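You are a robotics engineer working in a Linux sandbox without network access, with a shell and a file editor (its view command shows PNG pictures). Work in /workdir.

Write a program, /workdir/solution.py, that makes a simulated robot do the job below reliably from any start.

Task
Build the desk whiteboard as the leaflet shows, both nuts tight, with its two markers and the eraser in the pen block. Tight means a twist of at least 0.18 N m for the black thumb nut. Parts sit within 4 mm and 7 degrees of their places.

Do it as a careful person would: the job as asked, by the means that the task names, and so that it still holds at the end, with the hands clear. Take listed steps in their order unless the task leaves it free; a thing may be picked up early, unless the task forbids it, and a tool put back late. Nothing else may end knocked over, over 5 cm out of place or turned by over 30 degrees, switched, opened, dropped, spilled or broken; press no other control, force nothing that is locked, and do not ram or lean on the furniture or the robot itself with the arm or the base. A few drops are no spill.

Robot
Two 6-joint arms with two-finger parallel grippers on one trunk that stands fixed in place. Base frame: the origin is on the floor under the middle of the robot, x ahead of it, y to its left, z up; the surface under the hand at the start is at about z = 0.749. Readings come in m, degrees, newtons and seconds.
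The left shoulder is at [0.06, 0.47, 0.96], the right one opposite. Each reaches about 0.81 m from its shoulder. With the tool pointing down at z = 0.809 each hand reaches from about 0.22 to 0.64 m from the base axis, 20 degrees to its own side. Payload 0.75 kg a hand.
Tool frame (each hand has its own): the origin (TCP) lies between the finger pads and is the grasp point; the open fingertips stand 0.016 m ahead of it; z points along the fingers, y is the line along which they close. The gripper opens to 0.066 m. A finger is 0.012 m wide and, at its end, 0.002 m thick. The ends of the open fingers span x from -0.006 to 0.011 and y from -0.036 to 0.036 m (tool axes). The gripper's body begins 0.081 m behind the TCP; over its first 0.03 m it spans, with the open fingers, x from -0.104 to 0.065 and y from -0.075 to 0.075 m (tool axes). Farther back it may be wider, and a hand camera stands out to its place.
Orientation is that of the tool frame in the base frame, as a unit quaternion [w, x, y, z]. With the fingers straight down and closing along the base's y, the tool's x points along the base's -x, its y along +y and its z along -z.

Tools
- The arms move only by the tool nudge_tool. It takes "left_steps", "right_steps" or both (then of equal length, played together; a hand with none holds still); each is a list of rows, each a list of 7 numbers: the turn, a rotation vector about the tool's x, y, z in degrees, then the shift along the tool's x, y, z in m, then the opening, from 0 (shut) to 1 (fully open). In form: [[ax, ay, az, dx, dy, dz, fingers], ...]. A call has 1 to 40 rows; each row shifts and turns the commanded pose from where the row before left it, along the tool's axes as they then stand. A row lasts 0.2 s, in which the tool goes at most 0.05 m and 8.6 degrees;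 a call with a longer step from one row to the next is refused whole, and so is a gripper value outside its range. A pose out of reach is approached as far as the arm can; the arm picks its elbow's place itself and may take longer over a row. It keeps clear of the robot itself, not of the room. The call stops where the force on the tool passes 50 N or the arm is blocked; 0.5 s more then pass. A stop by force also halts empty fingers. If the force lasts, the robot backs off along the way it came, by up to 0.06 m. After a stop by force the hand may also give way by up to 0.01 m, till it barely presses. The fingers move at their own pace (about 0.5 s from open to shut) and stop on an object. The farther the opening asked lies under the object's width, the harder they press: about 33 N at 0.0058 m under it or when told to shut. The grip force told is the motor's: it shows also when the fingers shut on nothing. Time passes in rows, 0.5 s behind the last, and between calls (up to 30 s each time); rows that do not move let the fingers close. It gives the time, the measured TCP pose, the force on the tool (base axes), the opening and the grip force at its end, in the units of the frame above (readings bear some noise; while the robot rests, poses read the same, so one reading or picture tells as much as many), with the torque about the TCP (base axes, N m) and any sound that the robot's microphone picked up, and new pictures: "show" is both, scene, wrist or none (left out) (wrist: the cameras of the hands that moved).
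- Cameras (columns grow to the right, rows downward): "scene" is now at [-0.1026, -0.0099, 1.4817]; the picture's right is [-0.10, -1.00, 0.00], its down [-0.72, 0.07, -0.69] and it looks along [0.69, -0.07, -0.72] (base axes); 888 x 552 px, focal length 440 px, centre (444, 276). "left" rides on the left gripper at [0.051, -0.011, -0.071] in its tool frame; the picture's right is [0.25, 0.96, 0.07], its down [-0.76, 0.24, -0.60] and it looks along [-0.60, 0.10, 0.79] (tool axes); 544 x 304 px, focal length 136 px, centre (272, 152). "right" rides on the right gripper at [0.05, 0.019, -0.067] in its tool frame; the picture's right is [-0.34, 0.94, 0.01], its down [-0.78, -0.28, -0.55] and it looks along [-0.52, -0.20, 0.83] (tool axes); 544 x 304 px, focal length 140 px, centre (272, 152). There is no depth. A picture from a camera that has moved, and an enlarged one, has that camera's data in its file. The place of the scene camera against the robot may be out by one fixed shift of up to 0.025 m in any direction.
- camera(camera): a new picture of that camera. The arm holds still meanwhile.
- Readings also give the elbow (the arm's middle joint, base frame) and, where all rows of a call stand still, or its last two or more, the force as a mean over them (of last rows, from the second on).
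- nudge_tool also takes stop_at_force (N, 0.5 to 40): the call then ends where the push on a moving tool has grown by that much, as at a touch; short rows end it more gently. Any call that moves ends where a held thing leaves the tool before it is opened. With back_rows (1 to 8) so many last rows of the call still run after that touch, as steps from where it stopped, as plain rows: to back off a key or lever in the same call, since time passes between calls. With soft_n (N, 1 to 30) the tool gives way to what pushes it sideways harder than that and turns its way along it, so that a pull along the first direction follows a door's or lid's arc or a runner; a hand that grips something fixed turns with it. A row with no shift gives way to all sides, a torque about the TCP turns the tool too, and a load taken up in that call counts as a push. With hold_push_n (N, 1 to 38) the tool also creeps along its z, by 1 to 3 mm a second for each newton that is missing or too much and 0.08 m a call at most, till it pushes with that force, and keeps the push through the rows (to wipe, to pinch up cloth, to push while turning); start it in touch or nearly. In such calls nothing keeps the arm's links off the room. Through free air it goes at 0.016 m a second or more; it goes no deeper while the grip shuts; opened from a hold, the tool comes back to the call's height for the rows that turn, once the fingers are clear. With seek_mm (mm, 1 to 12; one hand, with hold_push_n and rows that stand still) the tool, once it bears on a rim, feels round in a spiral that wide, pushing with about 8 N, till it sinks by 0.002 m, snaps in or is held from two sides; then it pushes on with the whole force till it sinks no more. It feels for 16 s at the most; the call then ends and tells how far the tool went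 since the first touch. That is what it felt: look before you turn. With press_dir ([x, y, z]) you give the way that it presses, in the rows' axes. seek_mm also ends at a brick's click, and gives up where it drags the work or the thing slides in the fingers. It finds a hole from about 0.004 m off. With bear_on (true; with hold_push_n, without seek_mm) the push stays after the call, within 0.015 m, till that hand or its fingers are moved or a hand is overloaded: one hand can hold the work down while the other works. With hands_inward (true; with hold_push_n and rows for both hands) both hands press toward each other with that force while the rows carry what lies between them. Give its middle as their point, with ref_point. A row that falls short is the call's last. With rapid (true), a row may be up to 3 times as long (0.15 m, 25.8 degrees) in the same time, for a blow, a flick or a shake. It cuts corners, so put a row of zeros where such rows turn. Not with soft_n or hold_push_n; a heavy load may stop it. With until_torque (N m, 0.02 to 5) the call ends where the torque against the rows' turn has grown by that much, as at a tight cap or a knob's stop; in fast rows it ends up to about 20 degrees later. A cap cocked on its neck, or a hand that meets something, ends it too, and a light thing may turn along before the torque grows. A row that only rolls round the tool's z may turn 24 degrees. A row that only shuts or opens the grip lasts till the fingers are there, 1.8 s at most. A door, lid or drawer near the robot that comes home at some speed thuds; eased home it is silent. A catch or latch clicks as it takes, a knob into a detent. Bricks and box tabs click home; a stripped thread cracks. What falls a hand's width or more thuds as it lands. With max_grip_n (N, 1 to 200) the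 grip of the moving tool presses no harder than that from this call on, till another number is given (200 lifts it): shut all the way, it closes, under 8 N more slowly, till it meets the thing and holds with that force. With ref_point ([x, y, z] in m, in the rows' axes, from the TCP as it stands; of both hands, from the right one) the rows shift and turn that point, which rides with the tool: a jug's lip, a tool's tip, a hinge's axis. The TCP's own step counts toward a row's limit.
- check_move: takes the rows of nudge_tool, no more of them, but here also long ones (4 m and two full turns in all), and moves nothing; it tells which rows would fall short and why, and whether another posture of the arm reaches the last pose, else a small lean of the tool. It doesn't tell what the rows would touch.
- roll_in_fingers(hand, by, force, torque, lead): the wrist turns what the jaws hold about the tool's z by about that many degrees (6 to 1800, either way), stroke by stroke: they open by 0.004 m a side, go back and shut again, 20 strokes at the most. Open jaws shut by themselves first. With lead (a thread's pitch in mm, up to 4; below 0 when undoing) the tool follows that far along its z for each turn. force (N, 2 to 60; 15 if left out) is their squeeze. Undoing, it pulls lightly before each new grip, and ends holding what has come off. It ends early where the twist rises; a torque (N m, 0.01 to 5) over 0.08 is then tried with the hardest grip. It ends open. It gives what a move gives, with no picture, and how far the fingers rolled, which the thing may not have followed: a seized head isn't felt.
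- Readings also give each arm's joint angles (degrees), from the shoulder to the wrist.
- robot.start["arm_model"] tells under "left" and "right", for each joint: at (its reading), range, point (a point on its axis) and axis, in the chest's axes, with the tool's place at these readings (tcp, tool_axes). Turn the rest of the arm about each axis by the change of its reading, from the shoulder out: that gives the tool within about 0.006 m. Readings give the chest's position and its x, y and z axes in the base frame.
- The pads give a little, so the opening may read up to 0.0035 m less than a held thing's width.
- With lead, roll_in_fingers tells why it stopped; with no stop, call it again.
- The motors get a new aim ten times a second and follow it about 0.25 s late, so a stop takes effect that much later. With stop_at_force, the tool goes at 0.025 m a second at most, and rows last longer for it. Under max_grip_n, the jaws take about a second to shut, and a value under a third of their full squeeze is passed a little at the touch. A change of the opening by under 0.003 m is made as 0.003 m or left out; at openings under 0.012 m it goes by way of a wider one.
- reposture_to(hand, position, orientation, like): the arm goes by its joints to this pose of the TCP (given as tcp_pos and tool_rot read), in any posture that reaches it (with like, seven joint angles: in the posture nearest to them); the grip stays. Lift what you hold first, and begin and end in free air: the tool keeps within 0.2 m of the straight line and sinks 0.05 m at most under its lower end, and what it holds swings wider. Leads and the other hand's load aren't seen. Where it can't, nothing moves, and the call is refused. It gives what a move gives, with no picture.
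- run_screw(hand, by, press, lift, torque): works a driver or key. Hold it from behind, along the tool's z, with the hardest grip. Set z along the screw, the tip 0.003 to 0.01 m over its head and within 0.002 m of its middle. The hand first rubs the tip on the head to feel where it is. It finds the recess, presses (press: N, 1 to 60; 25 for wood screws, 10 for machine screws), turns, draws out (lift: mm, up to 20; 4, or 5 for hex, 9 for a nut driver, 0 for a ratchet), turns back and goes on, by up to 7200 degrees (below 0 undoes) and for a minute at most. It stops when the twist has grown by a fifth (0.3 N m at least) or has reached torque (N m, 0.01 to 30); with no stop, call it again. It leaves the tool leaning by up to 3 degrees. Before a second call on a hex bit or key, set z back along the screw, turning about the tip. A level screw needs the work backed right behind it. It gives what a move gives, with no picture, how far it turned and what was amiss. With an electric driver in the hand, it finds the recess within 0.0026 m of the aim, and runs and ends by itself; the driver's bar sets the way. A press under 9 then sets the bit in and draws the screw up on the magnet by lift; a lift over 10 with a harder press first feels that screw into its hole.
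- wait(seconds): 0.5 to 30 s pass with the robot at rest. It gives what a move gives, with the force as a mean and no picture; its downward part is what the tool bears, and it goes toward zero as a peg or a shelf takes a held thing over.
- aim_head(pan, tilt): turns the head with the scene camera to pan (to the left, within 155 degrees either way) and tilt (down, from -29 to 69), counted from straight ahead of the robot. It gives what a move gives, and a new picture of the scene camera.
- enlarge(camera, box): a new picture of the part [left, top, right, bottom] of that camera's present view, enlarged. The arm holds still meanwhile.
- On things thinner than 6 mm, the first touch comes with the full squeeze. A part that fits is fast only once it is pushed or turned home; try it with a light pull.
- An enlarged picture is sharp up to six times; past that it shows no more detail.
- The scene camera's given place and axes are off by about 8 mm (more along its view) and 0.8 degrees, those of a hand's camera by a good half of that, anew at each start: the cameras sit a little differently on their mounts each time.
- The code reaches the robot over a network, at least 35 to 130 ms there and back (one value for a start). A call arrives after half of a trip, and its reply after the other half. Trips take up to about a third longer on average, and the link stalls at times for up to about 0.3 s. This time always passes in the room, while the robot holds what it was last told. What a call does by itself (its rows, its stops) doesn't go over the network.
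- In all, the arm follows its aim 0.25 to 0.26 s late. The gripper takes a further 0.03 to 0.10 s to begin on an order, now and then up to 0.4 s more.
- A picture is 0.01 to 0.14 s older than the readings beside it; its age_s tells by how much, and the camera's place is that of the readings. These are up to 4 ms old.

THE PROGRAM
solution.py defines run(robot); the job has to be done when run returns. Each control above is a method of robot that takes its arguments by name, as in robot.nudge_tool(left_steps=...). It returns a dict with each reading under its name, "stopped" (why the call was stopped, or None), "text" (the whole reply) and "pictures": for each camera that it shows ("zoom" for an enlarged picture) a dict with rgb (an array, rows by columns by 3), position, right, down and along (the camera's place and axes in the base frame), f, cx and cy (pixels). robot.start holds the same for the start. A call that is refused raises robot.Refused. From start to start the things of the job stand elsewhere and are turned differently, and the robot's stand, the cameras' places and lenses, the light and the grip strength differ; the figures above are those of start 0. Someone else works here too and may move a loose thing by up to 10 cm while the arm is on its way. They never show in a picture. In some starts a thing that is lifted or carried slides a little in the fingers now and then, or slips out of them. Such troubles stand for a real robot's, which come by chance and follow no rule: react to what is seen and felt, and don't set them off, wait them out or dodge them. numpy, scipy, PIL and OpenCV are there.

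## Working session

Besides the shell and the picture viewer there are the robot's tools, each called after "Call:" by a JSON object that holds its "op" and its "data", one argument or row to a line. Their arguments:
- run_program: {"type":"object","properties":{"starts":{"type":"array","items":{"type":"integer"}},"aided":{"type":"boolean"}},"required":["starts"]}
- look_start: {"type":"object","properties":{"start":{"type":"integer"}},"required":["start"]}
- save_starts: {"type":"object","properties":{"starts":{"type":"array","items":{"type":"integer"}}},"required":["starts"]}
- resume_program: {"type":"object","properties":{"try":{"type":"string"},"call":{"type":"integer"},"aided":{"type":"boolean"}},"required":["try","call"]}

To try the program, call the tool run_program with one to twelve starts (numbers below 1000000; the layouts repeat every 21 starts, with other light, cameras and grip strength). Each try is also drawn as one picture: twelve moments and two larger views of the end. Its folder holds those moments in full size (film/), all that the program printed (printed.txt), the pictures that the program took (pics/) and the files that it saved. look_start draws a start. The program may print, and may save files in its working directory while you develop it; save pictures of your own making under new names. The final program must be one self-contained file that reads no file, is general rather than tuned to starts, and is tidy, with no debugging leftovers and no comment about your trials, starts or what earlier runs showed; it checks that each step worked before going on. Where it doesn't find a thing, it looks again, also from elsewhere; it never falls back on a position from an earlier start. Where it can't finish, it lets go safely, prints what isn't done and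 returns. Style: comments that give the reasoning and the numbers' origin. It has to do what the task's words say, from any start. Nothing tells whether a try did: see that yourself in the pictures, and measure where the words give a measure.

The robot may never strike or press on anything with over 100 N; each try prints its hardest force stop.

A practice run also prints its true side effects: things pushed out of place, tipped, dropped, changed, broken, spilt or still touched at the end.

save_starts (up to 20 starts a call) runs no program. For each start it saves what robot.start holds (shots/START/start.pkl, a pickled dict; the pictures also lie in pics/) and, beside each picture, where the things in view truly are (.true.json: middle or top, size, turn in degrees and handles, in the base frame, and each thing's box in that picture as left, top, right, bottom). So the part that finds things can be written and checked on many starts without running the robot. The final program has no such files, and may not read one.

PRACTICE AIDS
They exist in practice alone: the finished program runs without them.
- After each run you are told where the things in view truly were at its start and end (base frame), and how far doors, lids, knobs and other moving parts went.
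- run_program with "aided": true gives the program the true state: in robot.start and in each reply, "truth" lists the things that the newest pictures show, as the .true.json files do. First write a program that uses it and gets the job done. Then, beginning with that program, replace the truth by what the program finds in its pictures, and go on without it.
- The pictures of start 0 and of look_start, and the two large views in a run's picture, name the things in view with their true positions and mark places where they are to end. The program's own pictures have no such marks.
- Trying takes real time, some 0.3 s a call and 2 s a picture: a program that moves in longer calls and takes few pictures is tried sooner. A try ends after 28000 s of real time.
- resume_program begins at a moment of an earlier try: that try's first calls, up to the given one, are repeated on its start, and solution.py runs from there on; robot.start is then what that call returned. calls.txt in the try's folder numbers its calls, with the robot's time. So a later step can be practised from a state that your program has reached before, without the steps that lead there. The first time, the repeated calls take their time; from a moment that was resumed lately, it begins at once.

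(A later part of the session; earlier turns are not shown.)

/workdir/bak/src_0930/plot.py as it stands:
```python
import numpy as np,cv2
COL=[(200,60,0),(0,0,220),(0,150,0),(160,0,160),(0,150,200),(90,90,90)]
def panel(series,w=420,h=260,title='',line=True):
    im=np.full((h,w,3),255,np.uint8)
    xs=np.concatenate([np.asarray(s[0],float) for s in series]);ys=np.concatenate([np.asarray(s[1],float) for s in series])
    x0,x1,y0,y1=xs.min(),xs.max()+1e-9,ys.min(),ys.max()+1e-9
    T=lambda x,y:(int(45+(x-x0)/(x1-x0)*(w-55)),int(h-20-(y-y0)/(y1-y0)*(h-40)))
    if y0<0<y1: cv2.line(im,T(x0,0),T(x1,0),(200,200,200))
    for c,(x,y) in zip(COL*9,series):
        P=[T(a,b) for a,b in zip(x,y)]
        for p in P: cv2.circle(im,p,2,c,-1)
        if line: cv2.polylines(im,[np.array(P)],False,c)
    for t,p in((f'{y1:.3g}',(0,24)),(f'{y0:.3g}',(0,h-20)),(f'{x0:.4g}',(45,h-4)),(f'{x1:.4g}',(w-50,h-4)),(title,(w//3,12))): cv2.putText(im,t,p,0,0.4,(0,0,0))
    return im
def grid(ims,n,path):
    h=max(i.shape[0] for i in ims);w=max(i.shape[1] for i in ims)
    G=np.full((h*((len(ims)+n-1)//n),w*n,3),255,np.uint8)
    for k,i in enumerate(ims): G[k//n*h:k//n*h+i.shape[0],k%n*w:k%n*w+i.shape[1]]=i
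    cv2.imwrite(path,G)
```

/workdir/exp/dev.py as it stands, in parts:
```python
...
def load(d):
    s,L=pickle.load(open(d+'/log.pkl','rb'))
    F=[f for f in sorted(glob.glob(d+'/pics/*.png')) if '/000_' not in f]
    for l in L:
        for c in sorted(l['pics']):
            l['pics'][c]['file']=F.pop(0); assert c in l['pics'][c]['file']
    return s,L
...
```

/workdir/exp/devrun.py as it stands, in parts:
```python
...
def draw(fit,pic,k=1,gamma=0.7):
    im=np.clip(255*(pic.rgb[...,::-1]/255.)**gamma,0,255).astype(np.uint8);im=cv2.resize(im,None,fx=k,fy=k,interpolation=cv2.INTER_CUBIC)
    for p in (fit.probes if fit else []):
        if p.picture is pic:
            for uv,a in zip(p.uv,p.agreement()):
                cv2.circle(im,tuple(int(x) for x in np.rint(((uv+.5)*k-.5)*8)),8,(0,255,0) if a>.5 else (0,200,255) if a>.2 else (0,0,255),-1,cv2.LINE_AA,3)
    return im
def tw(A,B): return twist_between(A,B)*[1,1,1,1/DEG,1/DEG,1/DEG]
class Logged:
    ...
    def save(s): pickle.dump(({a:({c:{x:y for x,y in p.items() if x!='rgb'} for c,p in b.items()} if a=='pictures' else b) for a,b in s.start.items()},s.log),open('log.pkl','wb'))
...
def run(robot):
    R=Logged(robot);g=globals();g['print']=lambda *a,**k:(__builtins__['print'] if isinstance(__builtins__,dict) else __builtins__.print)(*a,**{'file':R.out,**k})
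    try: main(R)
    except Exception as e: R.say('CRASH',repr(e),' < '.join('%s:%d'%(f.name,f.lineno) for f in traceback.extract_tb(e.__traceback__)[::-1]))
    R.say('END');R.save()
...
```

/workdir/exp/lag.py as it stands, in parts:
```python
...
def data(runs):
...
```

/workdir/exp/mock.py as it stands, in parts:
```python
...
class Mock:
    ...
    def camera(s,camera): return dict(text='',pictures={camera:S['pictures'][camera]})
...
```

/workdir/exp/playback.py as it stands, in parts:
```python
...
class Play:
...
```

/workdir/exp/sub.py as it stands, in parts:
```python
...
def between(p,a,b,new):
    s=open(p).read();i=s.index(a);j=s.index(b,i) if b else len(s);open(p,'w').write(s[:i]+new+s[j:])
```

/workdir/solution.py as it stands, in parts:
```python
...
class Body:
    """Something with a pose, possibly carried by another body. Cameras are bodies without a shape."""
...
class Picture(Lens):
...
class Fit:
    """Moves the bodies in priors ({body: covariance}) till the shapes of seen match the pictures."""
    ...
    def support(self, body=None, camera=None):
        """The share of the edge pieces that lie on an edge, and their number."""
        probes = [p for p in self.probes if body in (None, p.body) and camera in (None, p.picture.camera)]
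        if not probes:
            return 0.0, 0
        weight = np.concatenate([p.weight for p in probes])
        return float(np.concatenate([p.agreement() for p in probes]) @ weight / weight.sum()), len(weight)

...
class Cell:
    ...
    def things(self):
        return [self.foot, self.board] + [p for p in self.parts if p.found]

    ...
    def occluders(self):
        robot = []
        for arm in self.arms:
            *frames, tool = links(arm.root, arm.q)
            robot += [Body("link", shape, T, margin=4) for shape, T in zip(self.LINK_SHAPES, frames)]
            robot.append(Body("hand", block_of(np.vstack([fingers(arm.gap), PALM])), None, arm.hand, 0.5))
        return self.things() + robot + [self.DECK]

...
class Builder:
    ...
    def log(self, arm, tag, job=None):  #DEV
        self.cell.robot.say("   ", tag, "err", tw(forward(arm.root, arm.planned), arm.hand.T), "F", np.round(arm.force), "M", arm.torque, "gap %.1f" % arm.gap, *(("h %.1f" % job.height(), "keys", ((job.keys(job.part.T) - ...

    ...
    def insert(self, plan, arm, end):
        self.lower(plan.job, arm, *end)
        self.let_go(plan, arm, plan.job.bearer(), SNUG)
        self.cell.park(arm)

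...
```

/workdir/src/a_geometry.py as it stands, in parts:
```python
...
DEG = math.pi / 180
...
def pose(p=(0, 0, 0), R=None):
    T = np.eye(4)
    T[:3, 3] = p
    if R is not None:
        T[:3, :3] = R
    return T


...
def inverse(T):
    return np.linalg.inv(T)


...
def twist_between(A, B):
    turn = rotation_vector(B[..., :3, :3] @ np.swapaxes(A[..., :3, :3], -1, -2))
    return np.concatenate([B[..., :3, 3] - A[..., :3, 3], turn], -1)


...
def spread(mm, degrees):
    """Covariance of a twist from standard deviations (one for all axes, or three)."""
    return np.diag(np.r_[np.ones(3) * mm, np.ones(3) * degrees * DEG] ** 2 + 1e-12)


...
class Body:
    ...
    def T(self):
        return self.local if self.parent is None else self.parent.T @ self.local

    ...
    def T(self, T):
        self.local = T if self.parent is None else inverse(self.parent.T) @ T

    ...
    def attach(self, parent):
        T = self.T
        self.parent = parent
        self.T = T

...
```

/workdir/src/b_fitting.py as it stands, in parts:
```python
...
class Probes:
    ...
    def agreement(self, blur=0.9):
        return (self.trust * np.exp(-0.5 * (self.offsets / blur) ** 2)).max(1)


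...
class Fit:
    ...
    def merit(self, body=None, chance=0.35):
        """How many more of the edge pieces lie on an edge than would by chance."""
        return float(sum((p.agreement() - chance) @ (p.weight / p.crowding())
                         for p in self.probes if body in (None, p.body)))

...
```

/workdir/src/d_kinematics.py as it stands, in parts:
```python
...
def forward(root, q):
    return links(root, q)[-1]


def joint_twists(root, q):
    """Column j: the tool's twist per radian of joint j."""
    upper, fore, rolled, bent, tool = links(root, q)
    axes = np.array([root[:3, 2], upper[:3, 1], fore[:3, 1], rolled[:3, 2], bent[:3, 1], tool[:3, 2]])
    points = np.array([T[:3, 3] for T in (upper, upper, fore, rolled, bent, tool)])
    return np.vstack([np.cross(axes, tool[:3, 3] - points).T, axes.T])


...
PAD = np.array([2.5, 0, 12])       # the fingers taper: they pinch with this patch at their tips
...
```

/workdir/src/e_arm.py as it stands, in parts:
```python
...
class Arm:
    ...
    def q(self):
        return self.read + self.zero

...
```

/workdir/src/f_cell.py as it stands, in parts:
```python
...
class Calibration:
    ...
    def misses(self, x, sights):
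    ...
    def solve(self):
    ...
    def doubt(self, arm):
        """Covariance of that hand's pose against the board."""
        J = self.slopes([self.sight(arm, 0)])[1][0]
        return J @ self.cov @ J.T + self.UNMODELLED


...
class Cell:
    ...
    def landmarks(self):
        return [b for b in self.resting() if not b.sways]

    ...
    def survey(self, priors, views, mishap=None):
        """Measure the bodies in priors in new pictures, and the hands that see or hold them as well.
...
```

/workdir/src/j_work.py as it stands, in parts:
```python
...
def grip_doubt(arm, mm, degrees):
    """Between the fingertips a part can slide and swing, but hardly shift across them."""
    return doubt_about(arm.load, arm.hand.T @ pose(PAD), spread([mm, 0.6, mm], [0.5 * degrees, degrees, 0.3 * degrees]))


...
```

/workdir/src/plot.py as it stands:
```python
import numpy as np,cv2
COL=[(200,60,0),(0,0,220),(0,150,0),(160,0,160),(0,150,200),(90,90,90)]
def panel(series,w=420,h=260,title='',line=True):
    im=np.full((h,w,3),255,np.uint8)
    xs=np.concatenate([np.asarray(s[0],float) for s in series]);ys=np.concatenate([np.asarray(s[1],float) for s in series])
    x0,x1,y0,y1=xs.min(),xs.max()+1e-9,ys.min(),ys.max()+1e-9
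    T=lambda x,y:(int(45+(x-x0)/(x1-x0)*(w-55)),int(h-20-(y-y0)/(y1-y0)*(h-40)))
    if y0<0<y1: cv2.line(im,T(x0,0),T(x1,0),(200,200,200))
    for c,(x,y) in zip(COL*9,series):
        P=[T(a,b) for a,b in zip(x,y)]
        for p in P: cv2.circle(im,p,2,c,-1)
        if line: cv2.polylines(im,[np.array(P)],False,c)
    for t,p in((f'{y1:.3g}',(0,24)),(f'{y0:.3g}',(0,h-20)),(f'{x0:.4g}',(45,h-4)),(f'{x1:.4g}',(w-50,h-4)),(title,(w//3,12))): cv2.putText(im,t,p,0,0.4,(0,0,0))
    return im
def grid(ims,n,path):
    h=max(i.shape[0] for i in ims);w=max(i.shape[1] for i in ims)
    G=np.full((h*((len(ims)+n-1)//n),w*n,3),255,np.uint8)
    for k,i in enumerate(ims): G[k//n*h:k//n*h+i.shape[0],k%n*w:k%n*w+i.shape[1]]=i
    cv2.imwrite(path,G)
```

```bash
cd /workdir && sed -n '/^def fingers/,/^def route/p' src/d_kinematics.py; grep -n "PALM\b" -B3 -A6 src/d_kinematics.py | sed -n 1,40p
```

```text
def fingers(gap):
    return np.vstack([FINGERS[side] + [0, side * gap / 2, 0, 0, 0, 0] for side in SIDES])


def placed(T, hulls):
    R = np.broadcast_to(T[..., None, :3, :3], T.shape[:-2] + (len(hulls), 3, 3))
    return T[..., None, :3, 3] + hulls[:, :3] @ np.swapaxes(T[..., :3, :3], -1, -2), R, hulls[:, 3:]


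def joined(sets):
    return tuple(np.concatenate([s[k] for s in sets], axis) for k, axis in enumerate((-2, -3, -2)))


def boxes_of(bodies):
    return joined([placed(b.T, b.shape.hulls) for b in bodies])


def hand_boxes(tool, gap, more=0.0):
    # The far parts of the hand and arm are known less well than the fingertips, so they count as bigger.
    half = np.asarray(gap)[..., None] / 2 * tool[..., :3, 1]
    return joined([placed(shifted(tool, side * half), grown(FINGERS[side], more)) for side in SIDES]
                  + [placed(tool, grown(PALM, 2 + more))])


def arm_boxes(root, q, gap, load=None, more=0.0):
    *frames, tool = links(root, q)
    sets = [placed(T, grown(hulls, 8 + more)) for T, hulls in zip(frames[1:], ARM_HULLS[1:])]
    sets.append(hand_boxes(tool, gap, more))
    if load:
        sets.append(placed(tool @ load.local, load.shape.hulls))
    return joined(sets)


def box_gaps(a, b):
    """Distances of pairs of boxes along the axis that parts them best (below 0: they overlap)."""
    (ca, Ra, ha), (cb, Rb, hb) = a, b
    R = np.swapaxes(Ra, 1, 2) @ Rb
    t = np.einsum("nji,nj->ni", Ra, cb - ca)
    A = np.abs(R)
    gap = np.full(len(t), -np.inf)
    for faces in (np.abs(t) - ha - np.einsum("nik,nk->ni", A, hb),
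                  np.abs(np.einsum("nik,ni->nk", R, t)) - hb - np.einsum("nik,ni->nk", A, ha)):
        gap = np.maximum(gap, np.linalg.norm(np.maximum(faces, 0), axis=1) + np.minimum(faces.max(1), 0))
    i, j = [1, 2, 0], [2, 0, 1]
    edges = (np.abs(t[:, j, None] * R[:, i] - t[:, i, None] * R[:, j]) - ha[:, i, None] * A[:, j]
             - ha[:, j, None] * A[:, i] - hb[:, None, i] * A[:, :, j] - hb[:, None, j] * A[:, :, i])
    sine = np.sqrt(np.maximum(1 - R * R, 1e-9))
    return np.maximum(gap, np.where(sine > 0.02, edges / sine, -np.inf).max((1, 2)))


def clearance(moving, fixed, enough=30.0):
    """For each of the n sets of moving boxes, its distance from the fixed ones, up to enough."""
    middles, axes, halves = moving
    middles, axes = middles.reshape(-1, len(halves), 3), axes.reshape(-1, len(halves), 3, 3)
    radius = np.linalg.norm(halves, axis=1)
    result = np.full(len(middles), float(enough))
    turn = fixed[1].transpose(1, 0, 2).reshape(3, -1).astype(np.float32)
    origin = np.einsum("mji,mj->mi", fixed[1], fixed[0]).astype(np.float32)
    for first in range(0, len(middles), 100):
        chunk = middles[first:first + 100].astype(np.float32)
        out = np.abs((chunk @ turn).reshape(chunk.shape[:2] + (-1, 3)) - origin) - fixed[2].astype(np.float32)
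        np.maximum(out, 0, out=out)
        n, k, m = np.nonzero(np.einsum("nkmi,nkmi->nkm", out, out) < ((radius + enough) ** 2)[:, None])
        n += first
        if len(n):
            np.minimum.at(result, n, box_gaps((middles[n, k], axes[n, k], halves[k]), [part[m] for part in fixed]))
    return result


def own_room(q, load=None):
    """Distance of the gripper's body and its load from the arm's own forearm and upper arm."""
    upper, fore, rolled, _, tool = links(np.eye(4), q)
    room = 30.0
    for frame, hulls in ((upper, ARM_HULLS[0]), (fore, ARM_HULLS[1]), (rolled, grown(ARM_HULLS[2], -12))):
        T = inverse(frame) @ tool
        sets = [placed(T, PALM[[0, 2, 3]])] + ([placed(T @ load.local, grown(load.shape.hulls, 8))] if load else [])
        room = np.minimum(room, clearance(joined(sets), placed(np.eye(4), hulls)))
    return room


def surroundings(scale):
    """Keep-out boxes in the foot's frame: desk, leaning leaflet, desk things behind and left, cabinet."""
    return spans((-600, 900, -900, 1200, -200, -BOARD * scale), (135, 500, -150, 360, -10, 25),
                 (150, 500, -150, 360, 0, 70), (175, 500, -150, 360, 0, 140), (215, 500, -150, 360, 0, 280),
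                 (260, 600, -900, 1200, 0, 170), (-300, 600, 440, 1200, -10, 30), (-250, 600, -1200, -510, -10, 130),
                 (470, 600, -1200, 1200, 0, 900))


# The robot's own deck, the turrets of the arms and the mast of the head (base frame).
TRUNK = spans((-300, 182, -650, 650, 740, 838), (-40, 150, 385, 555, 830, 990), (-40, 150, -555, -385, 830, 990),
              (-300, 0, -120, 120, 830, 1600))


def route(start, goal, free, exits, tries=250):
90-
91-
92-# The gripper, measured from pictures and checked against the figures of the task.
93:PALM = spans((-21, 21, -77, 77, -100, -73), (-37, 31, -30, 30, -140, -84), (-115, -37, -25, 25, -140, -94),
94-             (38, 68, -32, 32, -94, -62), (18, 42, -22, 22, -105, -78))
95-FINGER = ((-6, 10, 0, 4.5, 8, 16), (-10, 12, 0.5, 10, -4, 8), (-16, 16, 2, 18.5, -22, -4),
96-          (-20, 19, 4, 24, -36, -22), (-27, 27, 5, 27, -75, -36))
97-PAD = np.array([2.5, 0, 12])       # the fingers taper: they pinch with this patch at their tips
98-ARM_HULLS = [spans((-35, 80, -40, 40, -20, 330)), spans((-35, 35, -40, 40, -30, 200)),
99-             spans((-32, 32, -60, 60, -100, 25)), spans((-32, 32, -32, 32, 0, 65))]
--
122-    # The far parts of the hand and arm are known less well than the fingertips, so they count as bigger.
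123-    half = np.asarray(gap)[..., None] / 2 * tool[..., :3, 1]
124-    return joined([placed(shifted(tool, side * half), grown(FINGERS[side], more)) for side in SIDES]
125:                  + [placed(tool, grown(PALM, 2 + more))])
126-
127-
128-def arm_boxes(root, q, gap, load=None, more=0.0):
129-    *frames, tool = links(root, q)
130-    sets = [placed(T, grown(hulls, 8 + more)) for T, hulls in zip(frames[1:], ARM_HULLS[1:])]
131-    sets.append(hand_boxes(tool, gap, more))
--
176-    room = 30.0
177-    for frame, hulls in ((upper, ARM_HULLS[0]), (fore, ARM_HULLS[1]), (rolled, grown(ARM_HULLS[2], -12))):
178-        T = inverse(frame) @ tool
179:        sets = [placed(T, PALM[[0, 2, 3]])] + ([placed(T @ load.local, grown(load.shape.hulls, 8))] if load else [])
180-        room = np.minimum(room, clearance(joined(sets), placed(np.eye(4), hulls)))
181-    return room
182-
183-
184-def surroundings(scale):
185-    """Keep-out boxes in the foot's frame: desk, leaning leaflet, desk things behind and left, cabinet."""
```

```bash
cd /workdir && cat > exp/hook.py <<'E'
_made=made
def made(recipe,scale):
    s=_made(recipe,scale);s.key=(recipe.__name__,float(scale));return s
_pinit=Picture.__init__
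def _pi(self,data,camera): _pinit(self,data,camera);self.meta={a:b for a,b in data.items() if a!='rgb'}
Picture.__init__=_pi
_SH={}
def _dump(R,obj,path):
    class P(pickle.Pickler):
        def persistent_id(_,o):
            if o is R: return 'robot'
            if isinstance(o,Shape) and hasattr(o,'key'): return o.key
            n=getattr(o,'__name__',None) if callable(o) else None
            if isinstance(n,str) and globals().get(n) is o and getattr(o,'__module__',None)==Body.__module__: return n
    P(open(path,'wb')).dump(obj)
def _load(R,path):
    class U(pickle.Unpickler):
        def persistent_load(_,n):
            if isinstance(n,tuple):
                if n not in _SH: _SH[n]=made(globals()[n[0]],n[1])
                return _SH[n]
            return R if n=='robot' else globals()[n]
    return U(open(path,'rb')).load()
def _cp(s,b,tag): _dump(s,b,'state_%s_%d.pkl'%(tag.replace(' ','_'),s.base+len(s.log)));s.save()
def _rs(s,path): s.base=int(path.split('_')[-1][:-4]);return _load(s,path)
Logged.checkpoint=_cp;Logged.restore=_rs
_survey0=Cell.survey;_still0=Cell.still_pictures;_ARGS=[None]
def _survey1(self,priors,views,mishap=None):
    _ARGS[0]=(priors,mishap)
    try: return _survey0(self,priors,views,mishap)
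    finally: _ARGS[0]=None
def _still1(self,views):
    pics=_still0(self,views);R=self.robot
    if isinstance(R,Logged):
        os.makedirs('case',exist_ok=True);_dump(R,(self,_ARGS[0],[(p.camera,p.meta) for p in pics]),'case/%04d_%s.pkl'%(R.base+len(R.log),R.tag if _ARGS[0] else 'inspect'))
    return pics
Cell.survey=_survey1;Cell.still_pictures=_still1
_ga=Logged.__getattr__
def _ga1(s,name):
    f=_ga(s,name)
    def call(**k):
        r=f(**k)
        for c in sorted(r.get('pictures',{})): r['pictures'][c]['k']=s.__dict__.setdefault('np',0);s.np+=1
        return r
    return call
Logged.__getattr__=_ga1
E
cat > x.sh <<'E'
cat src/[a-k]_*.py exp/devrun.py exp/hook.py exp/$1.py > solution.py
python3 -c "import ast;ast.parse(open('solution.py').read())"
E
python3 - <<'E'
import sys;sys.path.insert(0,'exp');from sub import *
between('exp/playback.py',"os.makedirs('/tmp/pb'",None,'''os.makedirs('/tmp/pb',exist_ok=True);os.chdir('/tmp/pb');shutil.rmtree('case',ignore_errors=True)
m=types.ModuleType('sol');sys.modules['sol']=m;exec(compile(open(d+'/solution.py').read()+open('/workdir/exp/hook.py').read(),'sol','exec'),m.__dict__)
m.Logged.fitlog=lambda *a,**k:None;m.Logged.save=lambda s:None
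P=Play();m.run(P);print(run,P.k,len(L),open('out.txt').read().split('\\n')[-3][:150]);shutil.move('case',d+'/case')
''')
E
cat > exp/cases.py <<'E'
exec(open('/workdir/exp/dev.py').read());exec(open('/workdir/exp/devrun.py').read());exec(open('/workdir/exp/hook.py').read())
class Quiet:
    tag='';verbose=False
    def say(s,*a):
        if s.verbose: print(*a)
    def fitlog(s,tag,fit,pics,text='',big=0):
        s.fit=fit
        if s.verbose: print(tag,'%.2f %d'%fit.support(),text)
_F={}
def case(path):
    path=glob.glob('/workdir/runs/'+path)[0] if path[0]!='/' else path
    d=path.split('/case/')[0]
    if d not in _F:
        F=sorted(glob.glob(d+'/pics/*.png'),key=lambda f:(int(os.path.basename(f).split('_')[0]),f))
        _F[d]=F[len(F)-sum(len(l['pics']) for l in pickle.load(open(d+'/log.pkl','rb'))[1]):]
    cell,args,pics=_load(Quiet(),path)
    pics=[Picture(dict(p,rgb=cv2.imread(_F[d][p['k']])[...,::-1]),c) for c,p in pics]
    cell.still_pictures=lambda v:pics
    return cell,args,pics
def showfit(cell,pics,cols=2,w=750,things=None):
    fit=Fit(pics,things or cell.things(),cell.occluders(),{},tries=1,spacing=7)
    from plot import grid
    grid([cv2.resize(i,(w,int(w*i.shape[0]/i.shape[1])),interpolation=cv2.INTER_AREA) for i in [draw(fit,p,2) for p in pics]],cols,'/workdir/v/p.png')
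E
cat exp/dev.py; export OMP_NUM_THREADS=1; time python3 exp/playback.py 025_start73; ls runs/025_start73/case | wc -l; du -sh runs/025_start73/case
```

```text
import sys,glob,json,pickle,time,os
sys.path.insert(0,'/workdir/src');sys.path.insert(0,'/workdir/exp')
from plot import panel,grid
for _f in sorted(glob.glob('/workdir/src/[a-k]_*.py')): exec(compile(open(_f).read(),_f,'exec'))
np.set_printoptions(precision=2,suppress=True,linewidth=200)
def load(d):
    s,L=pickle.load(open(d+'/log.pkl','rb'))
    F=[f for f in sorted(glob.glob(d+'/pics/*.png')) if '/000_' not in f]
    for l in L:
        for c in sorted(l['pics']):
            l['pics'][c]['file']=F.pop(0); assert c in l['pics'][c]['file']
    return s,L
def pdata(l):
    p=dict(list(l['pics'].values())[0]);p['rgb']=cv2.imread(p['file'])[...,::-1];return p
def camT(p):
    u,_,v=np.linalg.svd(np.array([p['right'],p['down'],p['along']]).T);return pose(np.array(p['position'])*1000,u@v)
def truth(s,L):
    T=[]
    for r in [s]+[l['r'] for l in L]:
        for t in r.get('truth',[]):
            if 'size' in t and not any(t['name']==u['name'] and t['centre']==u['centre'] for u in T): T.append(t)
    return T
def draw(fit,pic,k=1,gamma=0.7):
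    im=np.clip(255*(pic.rgb[...,::-1]/255.)**gamma,0,255).astype(np.uint8);im=cv2.resize(im,None,fx=k,fy=k,interpolation=cv2.INTER_CUBIC)
    for p in fit.probes:
        if p.picture is pic:
            for uv,a in zip(p.uv,p.agreement()):
                cv2.circle(im,tuple(int(x) for x in np.rint(((uv+.5)*k-.5)*8)),8,(0,255,0) if a>.5 else (0,200,255) if a>.2 else (0,0,255),-1,cv2.LINE_AA,3)
    return im
def rect(pic,T,x0,x1,y0,y1,z,k=6,step=10):
    # view of plane z (frame T): x up, y left
    Y,X=np.meshgrid(np.arange(y1,y0,-1/k),np.arange(x1,x0,-1/k))
    uv,_=pic.project(apply(T,np.stack([X,Y,X*0+z],-1)))
    im=cv2.remap(pic.rgb[...,::-1],uv.astype('f4'),None,cv2.INTER_CUBIC);im=np.clip(255*(np.clip(im,0,255)/255.)**0.6,0,255).astype(np.uint8)
    for x in range(int(x0//step*step),int(x1)+1,step):
        cv2.putText(im,str(x),(0,int((x1-x)*k)),0,.33,(255,255,0))
        for y in range(int(y0//step*step),int(y1)+1,step): cv2.circle(im,(int((y1-y)*k),int((x1-x)*k)),1,(0,0,255),-1)
    for y in range(int(y0//step*step),int(y1)+1,step): cv2.putText(im,str(y),(int((y1-y)*k)-8,10),0,.33,(255,255,0))
    return im
RUNS={int(d.split('start')[1]):d for d in glob.glob('/workdir/runs/00[89]_*')}
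def scene_run(n):
    s,L=load(RUNS[n]);T=truth(s,L);f=[t for t in T if 'foot' in t['name']][0];sc=[t for t in T if 'framing' in t['name']][0]['size'][0]/.76
    F=pose([f['centre'][0]*1000,f['centre'][1]*1000,f['foot_top_z'][0]*1000],rz((f['yaw']+90)*DEG))
    P=[l for l in L if l['pics']];cam=Body('scene',None,camT(pdata(P[0])))
    return sc,F,T,cam,[Picture(pdata(l),cam) for l in P]
exec(open('/workdir/exp/devrun.py').read())
025_start73 699 699 There is no safe place to let go of the cork.
65
2.3M	runs/025_start73/case
real	1m16.423s
user	1m15.402s
sys	0m0.944s
```

```bash
cd /workdir && export OMP_NUM_THREADS=1; cat > /tmp/a.py <<'E'
exec(open('/workdir/exp/cases.py').read())
cell,(pri,mis),pics=case('025_start73/case/0371*');Quiet.verbose=True
arm=cell.arms[0];print(arm.q/DEG,arm.zero/DEG,np.sqrt(np.diag(arm.doubt))*[1,1,1,57,57,57])
fit=cell.survey(pri,None,mis)
for p in pics:
    print(p.camera.name,p.f,[(q.body.name,len(q.uv),round(float(q.agreement().mean()),2)) for q in fit.probes if q.picture is p])
showfit(cell,pics,2,800)
E
python3 /tmp/a.py
```

```text
[-55.02  33.18  90.16 121.75  42.86 -48.55] [-0.3   0.12  0.15  1.15 -0.22 -2.32] [0.6  0.6  0.6  0.15 0.15 0.15]
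    usual 0.87 258 rare 0.88 259 merit 138.0 138.7 [-0.    0.    0.06 -0.2   0.    0.05]
survey  0.80 431 cork 0.87 258 post 0.46 6 post 0.79 213 trim[-2.01 -1.78 -0.03 -0.01  0.19 -0.33]
left 143.5 [('cork', 33, 0.87), ('post', 12, 0.73), ('foot', 17, 0.67), ('framing board', 8, 0.03)]
scene 2345.2 [('cork', 62, 0.97), ('post', 6, 0.46)]
left 741.8 [('cork', 50, 0.69), ('post', 6, 0.87)]
scene 2345.2 [('cork', 113, 0.96), ('post', 195, 0.79)]
```

View /workdir/v/p.png

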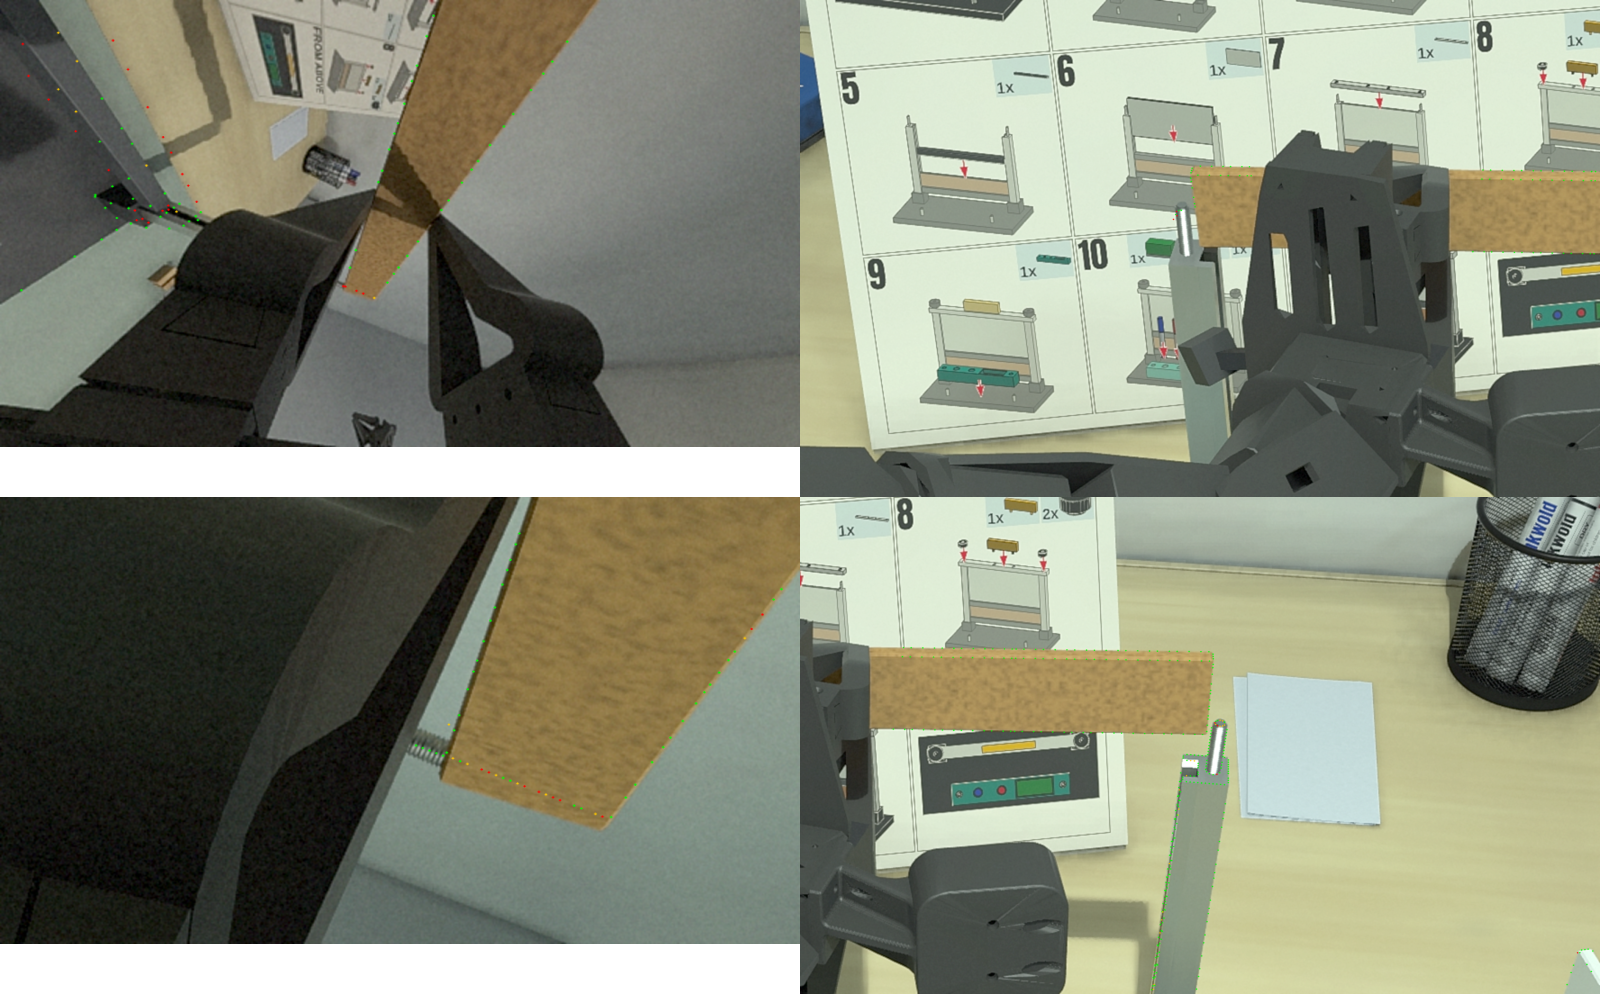

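```bash
cd /workdir && export OMP_NUM_THREADS=1; cat > /tmp/a.py <<'E'
exec(open('/workdir/exp/cases.py').read())
for c in ('0365','0371','0384'):
  for w in (0,1):
    cell,(pri,mis),pics=case('025_start73/case/%s*'%c)
    arm=cell.arms[0];L=arm.load.local;T0=arm.load.T
    if w: arm.doubt=spread(3,1);pri[arm.load]=spread(2,1.5)
    fit=cell.survey(pri,None,None)
    print(c,'%.1f'%fit.merit(),tw(forward(arm.base,arm.q),arm.hand.T),tw(T0,arm.load.T),[(q.body.name[:4],len(q.uv),round(float(q.agreement().mean()),2)) for q in fit.probes if q.picture.camera is arm.camera])
    print(np.linalg.solve(joint_twists(arm.base,arm.q),twist_between(forward(arm.base,arm.q),arm.hand.T))/DEG, (inverse(arm.load.local)@pose(PAD))[:3,3])
cal=cell.calibration
M=cal.misses(cal.x,cal.sights)*[1,1,1,57,57,57]
for s,m in zip(cal.sights,M): 
    if s[0] is arm: print(np.rint(s[1]/DEG),m)
print(cal.x[5:20]*np.r_[[57]*6,1,1,1,57,57,57,1,1,1]);print(np.sqrt(np.diag(cal.cov))[5:20]*np.r_[[57]*6,1,1,1,57,57,57,1,1,1]);print(np.sqrt(np.diag(cal.doubt(arm)))*[1,1,1,57,57,57])
E
python3 /tmp/a.py
```

```text
0365 135.5 [-2.22 -1.72 -0.34 -0.06  0.03 -0.47] [ 2.01 -0.78 -0.   -0.6  -6.25 -0.14] [('cork', 33, 0.88), ('post', 11, 0.81), ('foot', 16, 0.64), ('fram', 8, 0.03), ('cork', 45, 0.75)]
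[-0.18 -0.1   0.25  0.4  -0.1  -0.43] [-4.27 17.9  16.51]
0365 137.2 [-2.18  3.46 -0.56 -0.99 -1.61 -0.46] [ 1.18 -0.75  0.55 -1.22 -6.09 -0.94] [('cork', 33, 0.94), ('post', 11, 0.6), ('foot', 16, 0.31), ('fram', 7, 0.09), ('cork', 47, 0.72)]
[ 0.18 -0.04  1.69  3.47  2.02 -3.69] [-4.21 22.87 16.34]
0371 138.0 [-2.01 -1.78 -0.03 -0.01  0.19 -0.33] [ 0.22  0.12  0.35 -0.08 -0.25  0.02] [('cork', 33, 0.87), ('post', 12, 0.73), ('foot', 17, 0.67), ('fram', 8, 0.03), ('cork', 50, 0.69), ('post', 6, 0.87)]
[-0.21 -0.11  0.08 -0.08 -0.24  0.01] [-4.22 17.75 16.54]
0371 138.2 [-1.89 -1.66  0.03  0.02  0.34 -0.36] [ 0.28  0.12  0.37 -0.08 -0.43  0.05] [('cork', 32, 0.86), ('post', 12, 0.67), ('foot', 18, 0.73), ('fram', 8, 0.03), ('cork', 51, 0.66), ('post', 6, 0.88)]
[-0.17 -0.18  0.07 -0.24 -0.43  0.17] [-4.12 17.88 16.58]
0384 137.2 [-2.12 -1.57 -0.2  -0.09  0.26 -0.34] [-0.4  -0.14 -0.18  0.03  0.03 -0.14] [('cork', 32, 0.88), ('post', 14, 0.76), ('foot', 22, 0.66), ('fram', 8, 0.13), ('cork', 50, 0.68), ('post', 11, 0.63)]
[-0.19 -0.15  0.16 -0.05 -0.26 -0.12] [-4.02 18.14 16.56]
0384 139.6 [-1.95 -0.65 -0.45 -0.23  0.27 -0.53] [-0.2  -0.18 -0.33 -0.08  0.02 -0.28] [('cork', 33, 0.86), ('post', 14, 0.75), ('foot', 22, 0.75), ('fram', 8, 0.15), ('cork', 50, 0.69), ('post', 11, 0.63)]
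[-0.04 -0.28  0.49  0.54 -0.38 -0.77] [-4.17 19.01 16.54]
[-38.  10. 112. -22.  39.  -6.] [-0.27  0.2  -0.11 -0.08 -0.1  -0.09]
[-55.  42.  54.  19.  68.  41.] [ 0.13  0.53  0.45 -0.12  0.18 -0.03]
[-58.  25. 107.  74.  40.  -3.] [ 0.33 -0.47  0.5   0.01  0.22  0.09]
[-32.  43.  66. 146. -49. -43.] [ 0.16  0.08 -0.02 -0.07  0.1  -0.01]
[  15.   32.   99.  131.  -84. -143.] [-0.86  0.05 -1.21 -0.12  0.17 -0.01]
[ -33.   48.   51.  165.  -80. -122.] [-0.12 -0.1   0.22 -0.07 -0.01  0.06]
[ -42.   26.  100.  148.  -23. -151.] [ 0.25 -0.03  0.4  -0.05  0.05 -0.06]
[ -58.   39.   62.   23.   55. -161.] [ 0.19 -0.04  0.47 -0.02  0.06 -0.07]
[ -33.   51.   31.   -5.  101. -128.] [ 0.65  0.36 -0.83  0.01  0.31 -0.09]
[ -23.   26.   74.   -6.   68. -115.] [ 0.85  0.32 -0.85 -0.09  0.24  0.02]
[ -0.3    0.12   0.15   1.15  -0.22  -2.31   5.35   1.64 -10.18  -0.08   0.28  -0.07   0.3   -1.26   0.42]
[0.14 0.12 0.11 0.05 0.04 0.4  0.28 0.47 0.54 0.06 0.06 0.39 1.48 1.14 1.16]
[0.64 0.57 0.68 0.16 0.15 0.16]
```

```bash
cd /workdir && export OMP_NUM_THREADS=1; cat > /tmp/a.py <<'E'
exec(open('/workdir/exp/cases.py').read())
for c in ('0349','0359','0365','0371'):
  for w in (0,1):
    cell,(pri,mis),pics=case('025_start73/case/%s*'%c)
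    arm=cell.arms[0];part=list(pri)[0];T0=part.T
    if not w: print('   before',tw(forward(arm.base,arm.q),arm.hand.T),(inverse(part.T)@arm.hand.T@pose(PAD))[:3,3],(inverse(part.T)@arm.hand.T)[:3,2])
    fit=cell.survey(pri,None,None)
    if w:
        par=part.parent;part.attach(cell.board)
        P={**pri,part:spread(1,1),arm.hand:spread(3,1)}
        fit=Fit(pics,[*pri,*cell.landmarks()[:2]],cell.occluders(),P,tries=40,spacing=7)
    print(c,'%.1f'%fit.merit(),tw(forward(arm.base,arm.q),arm.hand.T),tw(T0,part.T),[(q.body.name[:4],len(q.uv),round(float(q.agreement().mean()),2)) for q in fit.probes if q.picture.camera is arm.camera])
    print('   ',np.linalg.solve(joint_twists(arm.base,arm.q),twist_between(forward(arm.base,arm.q),arm.hand.T))/DEG, (inverse(part.T)@arm.hand.T@pose(PAD))[:3,3],(inverse(part.T)@arm.hand.T)[:3,2])
showfit(cell,pics[:3:2],1,1088)
E
python3 /tmp/a.py
```

```text
   before [0. 0. 0. 0. 0. 0.] [-40.28 -27.79  18.46] [0.97 0.26 0.  ]
0349 94.4 [ 0.02 -0.72 -0.04  0.06  0.1  -0.03] [ 0.09 -0.07 -0.1  -0.22 -0.11 -0.31] [('cork', 73, 0.92), ('foot', 28, 0.33), ('fram', 98, 0.72), ('pane', 19, 0.62), ('eras', 21, 0.61), ('sign', 16, 0.65), ('nut', 9, 0.68)]
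    [-0.06  0.18 -0.29  0.05  0.19 -0.14] [-40.17 -26.97  18.95] [0.97 0.25 0.  ]
0349 79.6 [ 0.37 -1.73  0.41  0.21  0.13 -0.05] [ 0.08 -0.08 -0.1  -0.3  -0.13 -0.4 ] [('cork', 73, 0.93), ('foot', 26, 0.34), ('fram', 96, 0.72)]
    [-0.17  0.45 -0.84  0.28  0.51 -0.43] [-40.22 -25.77  18.97] [0.97 0.25 0.  ]
   before [-0.05 -0.69 -0.07  0.06  0.1  -0.03] [ -1.51 -19.43  16.68] [0.97 0.26 0.  ]
0359 100.6 [-0.17 -0.62  0.11  0.09  0.07 -0.03] [-0.04  0.01 -0.04 -0.1  -0.32 -0.23] [('cork', 62, 0.88), ('foot', 14, 0.2), ('fram', 95, 0.8), ('pane', 25, 0.57), ('eras', 21, 0.63), ('sign', 15, 0.59), ('nut', 6, 0.8)]
    [-0.07  0.13 -0.27  0.12  0.21 -0.18] [ -1.86 -19.32  16.85] [0.97 0.26 0.  ]
0359 88.3 [-0.06 -1.43  0.66  0.27  0.16  0.03] [-0.16  0.02  0.05 -0.06 -0.29 -0.17] [('cork', 62, 0.89), ('foot', 14, 0.2), ('fram', 94, 0.79)]
    [-0.19  0.33 -0.76  0.42  0.55 -0.63] [ -1.95 -18.43  16.87] [0.97 0.26 0.  ]
   before [0. 0. 0. 0. 0. 0.] [-1.86 19.32 16.27] [ 0.97 -0.26 -0.  ]
0365 135.5 [-2.22 -1.72 -0.34 -0.06  0.03 -0.47] [ 2.01 -0.78 -0.   -0.6  -6.25 -0.14] [('cork', 33, 0.88), ('post', 11, 0.81), ('foot', 16, 0.64), ('fram', 8, 0.03), ('cork', 45, 0.75)]
    [-0.18 -0.1   0.25  0.4  -0.1  -0.43] [-4.26 17.91 16.51] [ 0.96 -0.26 -0.11]
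0365 139.2 [-2.4  -0.59 -0.29 -0.19  0.31 -0.16] [ 1.91 -0.78  0.06 -0.66 -6.22 -0.22] [('cork', 32, 0.9), ('post', 11, 0.81), ('foot', 16, 0.7), ('fram', 7, 0.12), ('cork', 45, 0.73)]
    [-0.23 -0.24  0.34 -0.19 -0.06 -0.21] [-4.47 19.07 16.49] [ 0.96 -0.26 -0.11]
   before [-2.28 -1.91 -0.37 -0.    0.21 -0.33] [-4.35 17.77 16.51] [ 0.96 -0.26 -0.11]
0371 138.0 [-2.01 -1.78 -0.03 -0.01  0.19 -0.33] [ 0.22  0.12  0.35 -0.08 -0.25  0.02] [('cork', 33, 0.87), ('post', 12, 0.73), ('foot', 17, 0.67), ('fram', 8, 0.03), ('cork', 50, 0.69), ('post', 6, 0.87)]
    [-0.21 -0.11  0.08 -0.08 -0.24  0.01] [-4.22 17.75 16.54] [ 0.96 -0.26 -0.12]
0371 139.2 [-1.79 -0.1  -0.   -0.26  0.16 -0.61] [ 0.03  0.12  0.54 -0.34 -0.39 -0.32] [('cork', 33, 0.85), ('post', 13, 0.68), ('foot', 18, 0.67), ('fram', 8, 0.03), ('cork', 51, 0.66), ('post', 5, 0.78)]
    [ 0.04 -0.38  0.65  0.87 -0.38 -1.03] [-4.01 19.31 16.56] [ 0.96 -0.26 -0.12]
```

View /workdir/v/p.png

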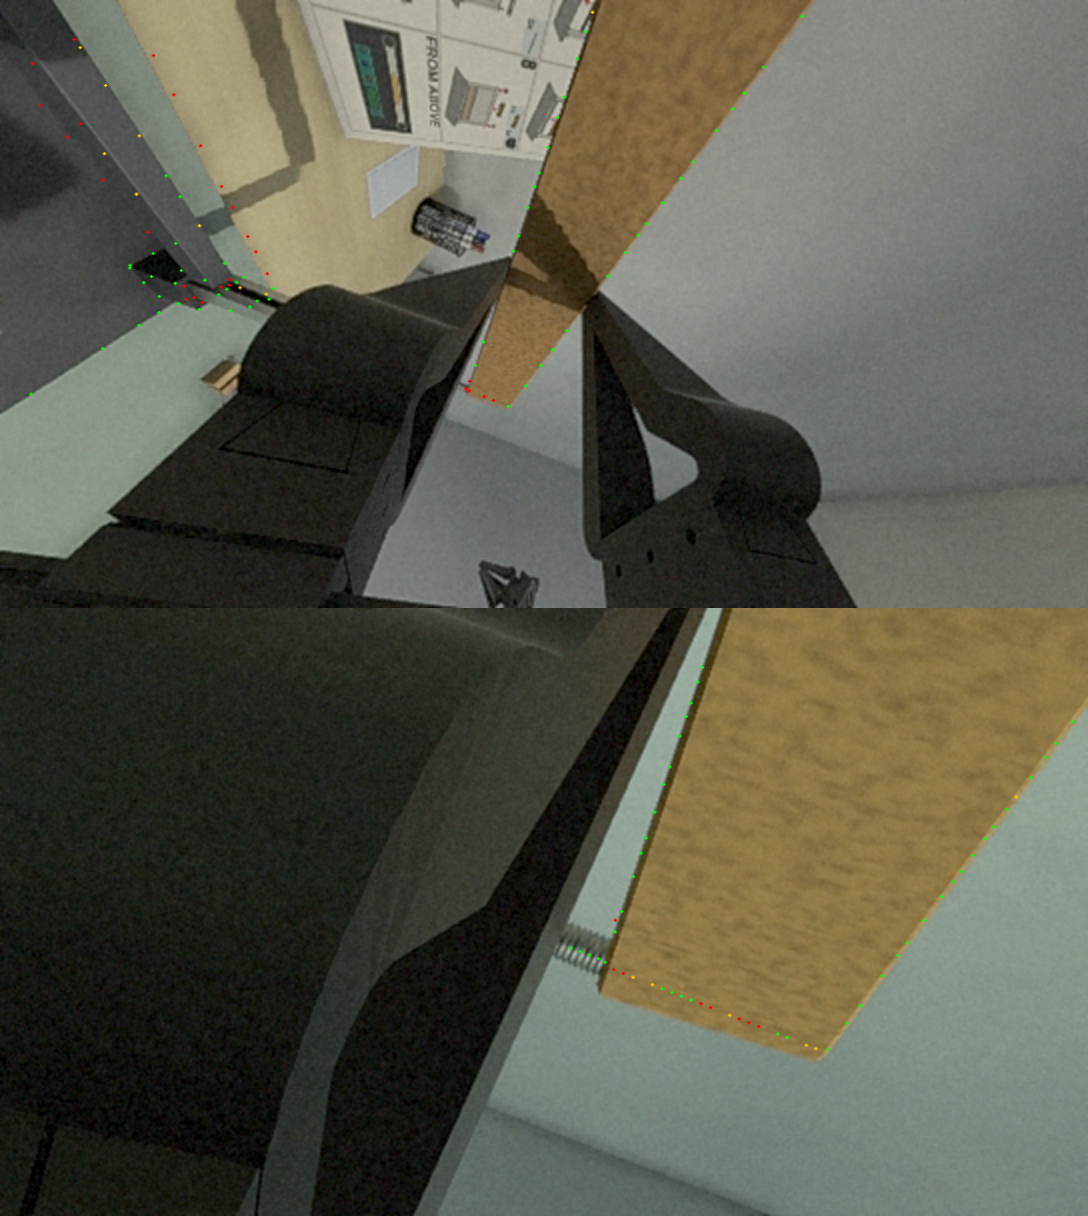

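```bash
cd /workdir && export OMP_NUM_THREADS=1; cat > /tmp/a.py <<'E'
exec(open('/workdir/exp/cases.py').read())
L0=case('025_start73/case/0365*')[0].arms[0].load.local
for c in ('0365','0371'):
  for w in (0,1,2):
    cell,(pri,mis),pics=case('025_start73/case/%s*'%c)
    arm=cell.arms[0];part=list(pri)[0];part.local=L0;arm.hand.T=forward(arm.base,arm.q);T0=part.T
    P={**pri,part:grip_doubt(arm,1,1),arm.hand:spread(3,1)}
    fit=Fit([p for p in pics if w or p.camera is arm.camera],[*pri,*cell.landmarks()[:2]],cell.occluders(),P,tries=60,spacing=3 if w!=1 else 7)
    print(c,'%.1f'%fit.merit(),tw(forward(arm.base,arm.q),arm.hand.T),tw(T0,part.T),[(q.body.name[:4],len(q.uv),round(float(q.agreement().mean()),2)) for q in fit.probes])
    print('   ',np.linalg.solve(joint_twists(arm.base,arm.q),twist_between(forward(arm.base,arm.q),arm.hand.T))/DEG, (inverse(part.T)@arm.hand.T@pose(PAD))[:3,3],(inverse(part.T)@arm.hand.T)[:3,2],[m.T[:2,2]*200 for m in list(pri)[1:]])
E
python3 /tmp/a.py
```

```text
0365 61.3 [-2.34 -0.98 -0.46 -0.17  0.3  -0.46] [-1.5  -1.15 -0.45 -0.15  0.17 -0.35] [('cork', 103, 0.96), ('post', 19, 0.8), ('foot', 38, 0.76), ('fram', 18, 0.15), ('cork', 125, 0.86)]
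    [-0.14 -0.26  0.42  0.25 -0.28 -0.52] [-2.87 19.26 16.25] [ 0.97 -0.26 -0.01] [array([-3.29,  0.55]), array([0.82, 1.14])]
0365 138.2 [-1.22  0.32 -1.18 -0.97 -4.45 -0.14] [ 1.47 -0.75  0.37 -1.   -6.19 -0.65] [('cork', 33, 0.95), ('post', 11, 0.38), ('foot', 16, 0.2), ('fram', 7, 0.44), ('cork', 92, 0.91), ('cork', 48, 0.72), ('cork', 117, 0.96), ('post', 189, 0.77)]
    [-0.06  1.61  0.89  5.85  4.94 -4.81] [-3.14 19.97 16.28] [ 0.97 -0.25 -0.03] [array([-3.29,  0.55]), array([ 3.96, -0.1 ])]
0365 268.4 [-1.87  2.07 -0.89 -1.14 -3.72 -0.47] [ 1.1  -0.72  0.66 -1.23 -6.25 -0.95] [('cork', 70, 0.94), ('post', 19, 0.42), ('foot', 37, 0.24), ('fram', 15, 0.2), ('cork', 211, 0.9), ('cork', 94, 0.81), ('cork', 265, 0.96), ('post', 341, 0.76)]
    [ 0.12  0.96  1.54  5.81  4.13 -5.19] [-3.67 21.49 16.28] [ 0.97 -0.25 -0.05] [array([-3.29,  0.55]), array([ 3.84, -0.36])]
0371 68.6 [-0.71  0.28 -0.53 -0.33  0.65 -0.53] [-0.18 -2.02 -0.55 -0.33  0.04 -0.59] [('cork', 103, 0.96), ('post', 25, 0.83), ('foot', 46, 0.78), ('fram', 17, 0.13), ('cork', 140, 0.79), ('post', 9, 0.6)]
    [ 0.16 -0.39  0.45  0.29 -0.85 -0.7 ] [-2.81 21.36 16.26] [ 0.97 -0.26 -0.01] [array([-3.29,  0.55]), array([ 3.18, -1.73])]
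0371 118.3 [-1.41  0.65 -0.8  -0.64 -1.33 -0.08] [ 0.36 -0.47 -0.35 -0.69 -2.98 -0.45] [('cork', 32, 0.94), ('post', 13, 0.67), ('foot', 17, 0.36), ('fram', 8, 0.02), ('cork', 63, 0.74), ('post', 8, 0.58), ('cork', 55, 0.69), ('post', 8, 0.55), ('cork', 116, 0.71), ('post', 195, 0.8)]
    [-0.1   0.31  0.78  2.53  1.61 -2.64] [-3.02 20.14 16.26] [ 0.97 -0.25 -0.03] [array([-2.4 ,  0.92]), array([ 3.66, -0.31])]
0371 262.4 [-1.57  2.28 -0.91 -1.1  -3.71 -0.4 ] [ 1.38 -0.55  0.37 -1.24 -6.53 -0.65] [('cork', 71, 0.94), ('post', 25, 0.6), ('foot', 37, 0.22), ('fram', 16, 0.28), ('cork', 145, 0.94), ('post', 17, 0.41), ('cork', 105, 0.83), ('post', 9, 0.68), ('cork', 261, 0.94), ('post', 351, 0.77)]
    [ 0.04  0.75  1.87  6.89  3.79 -6.32] [-3.42 21.59 16.28] [ 0.97 -0.25 -0.05] [array([-2.31,  0.69]), array([ 3.66, -0.5 ])]
```

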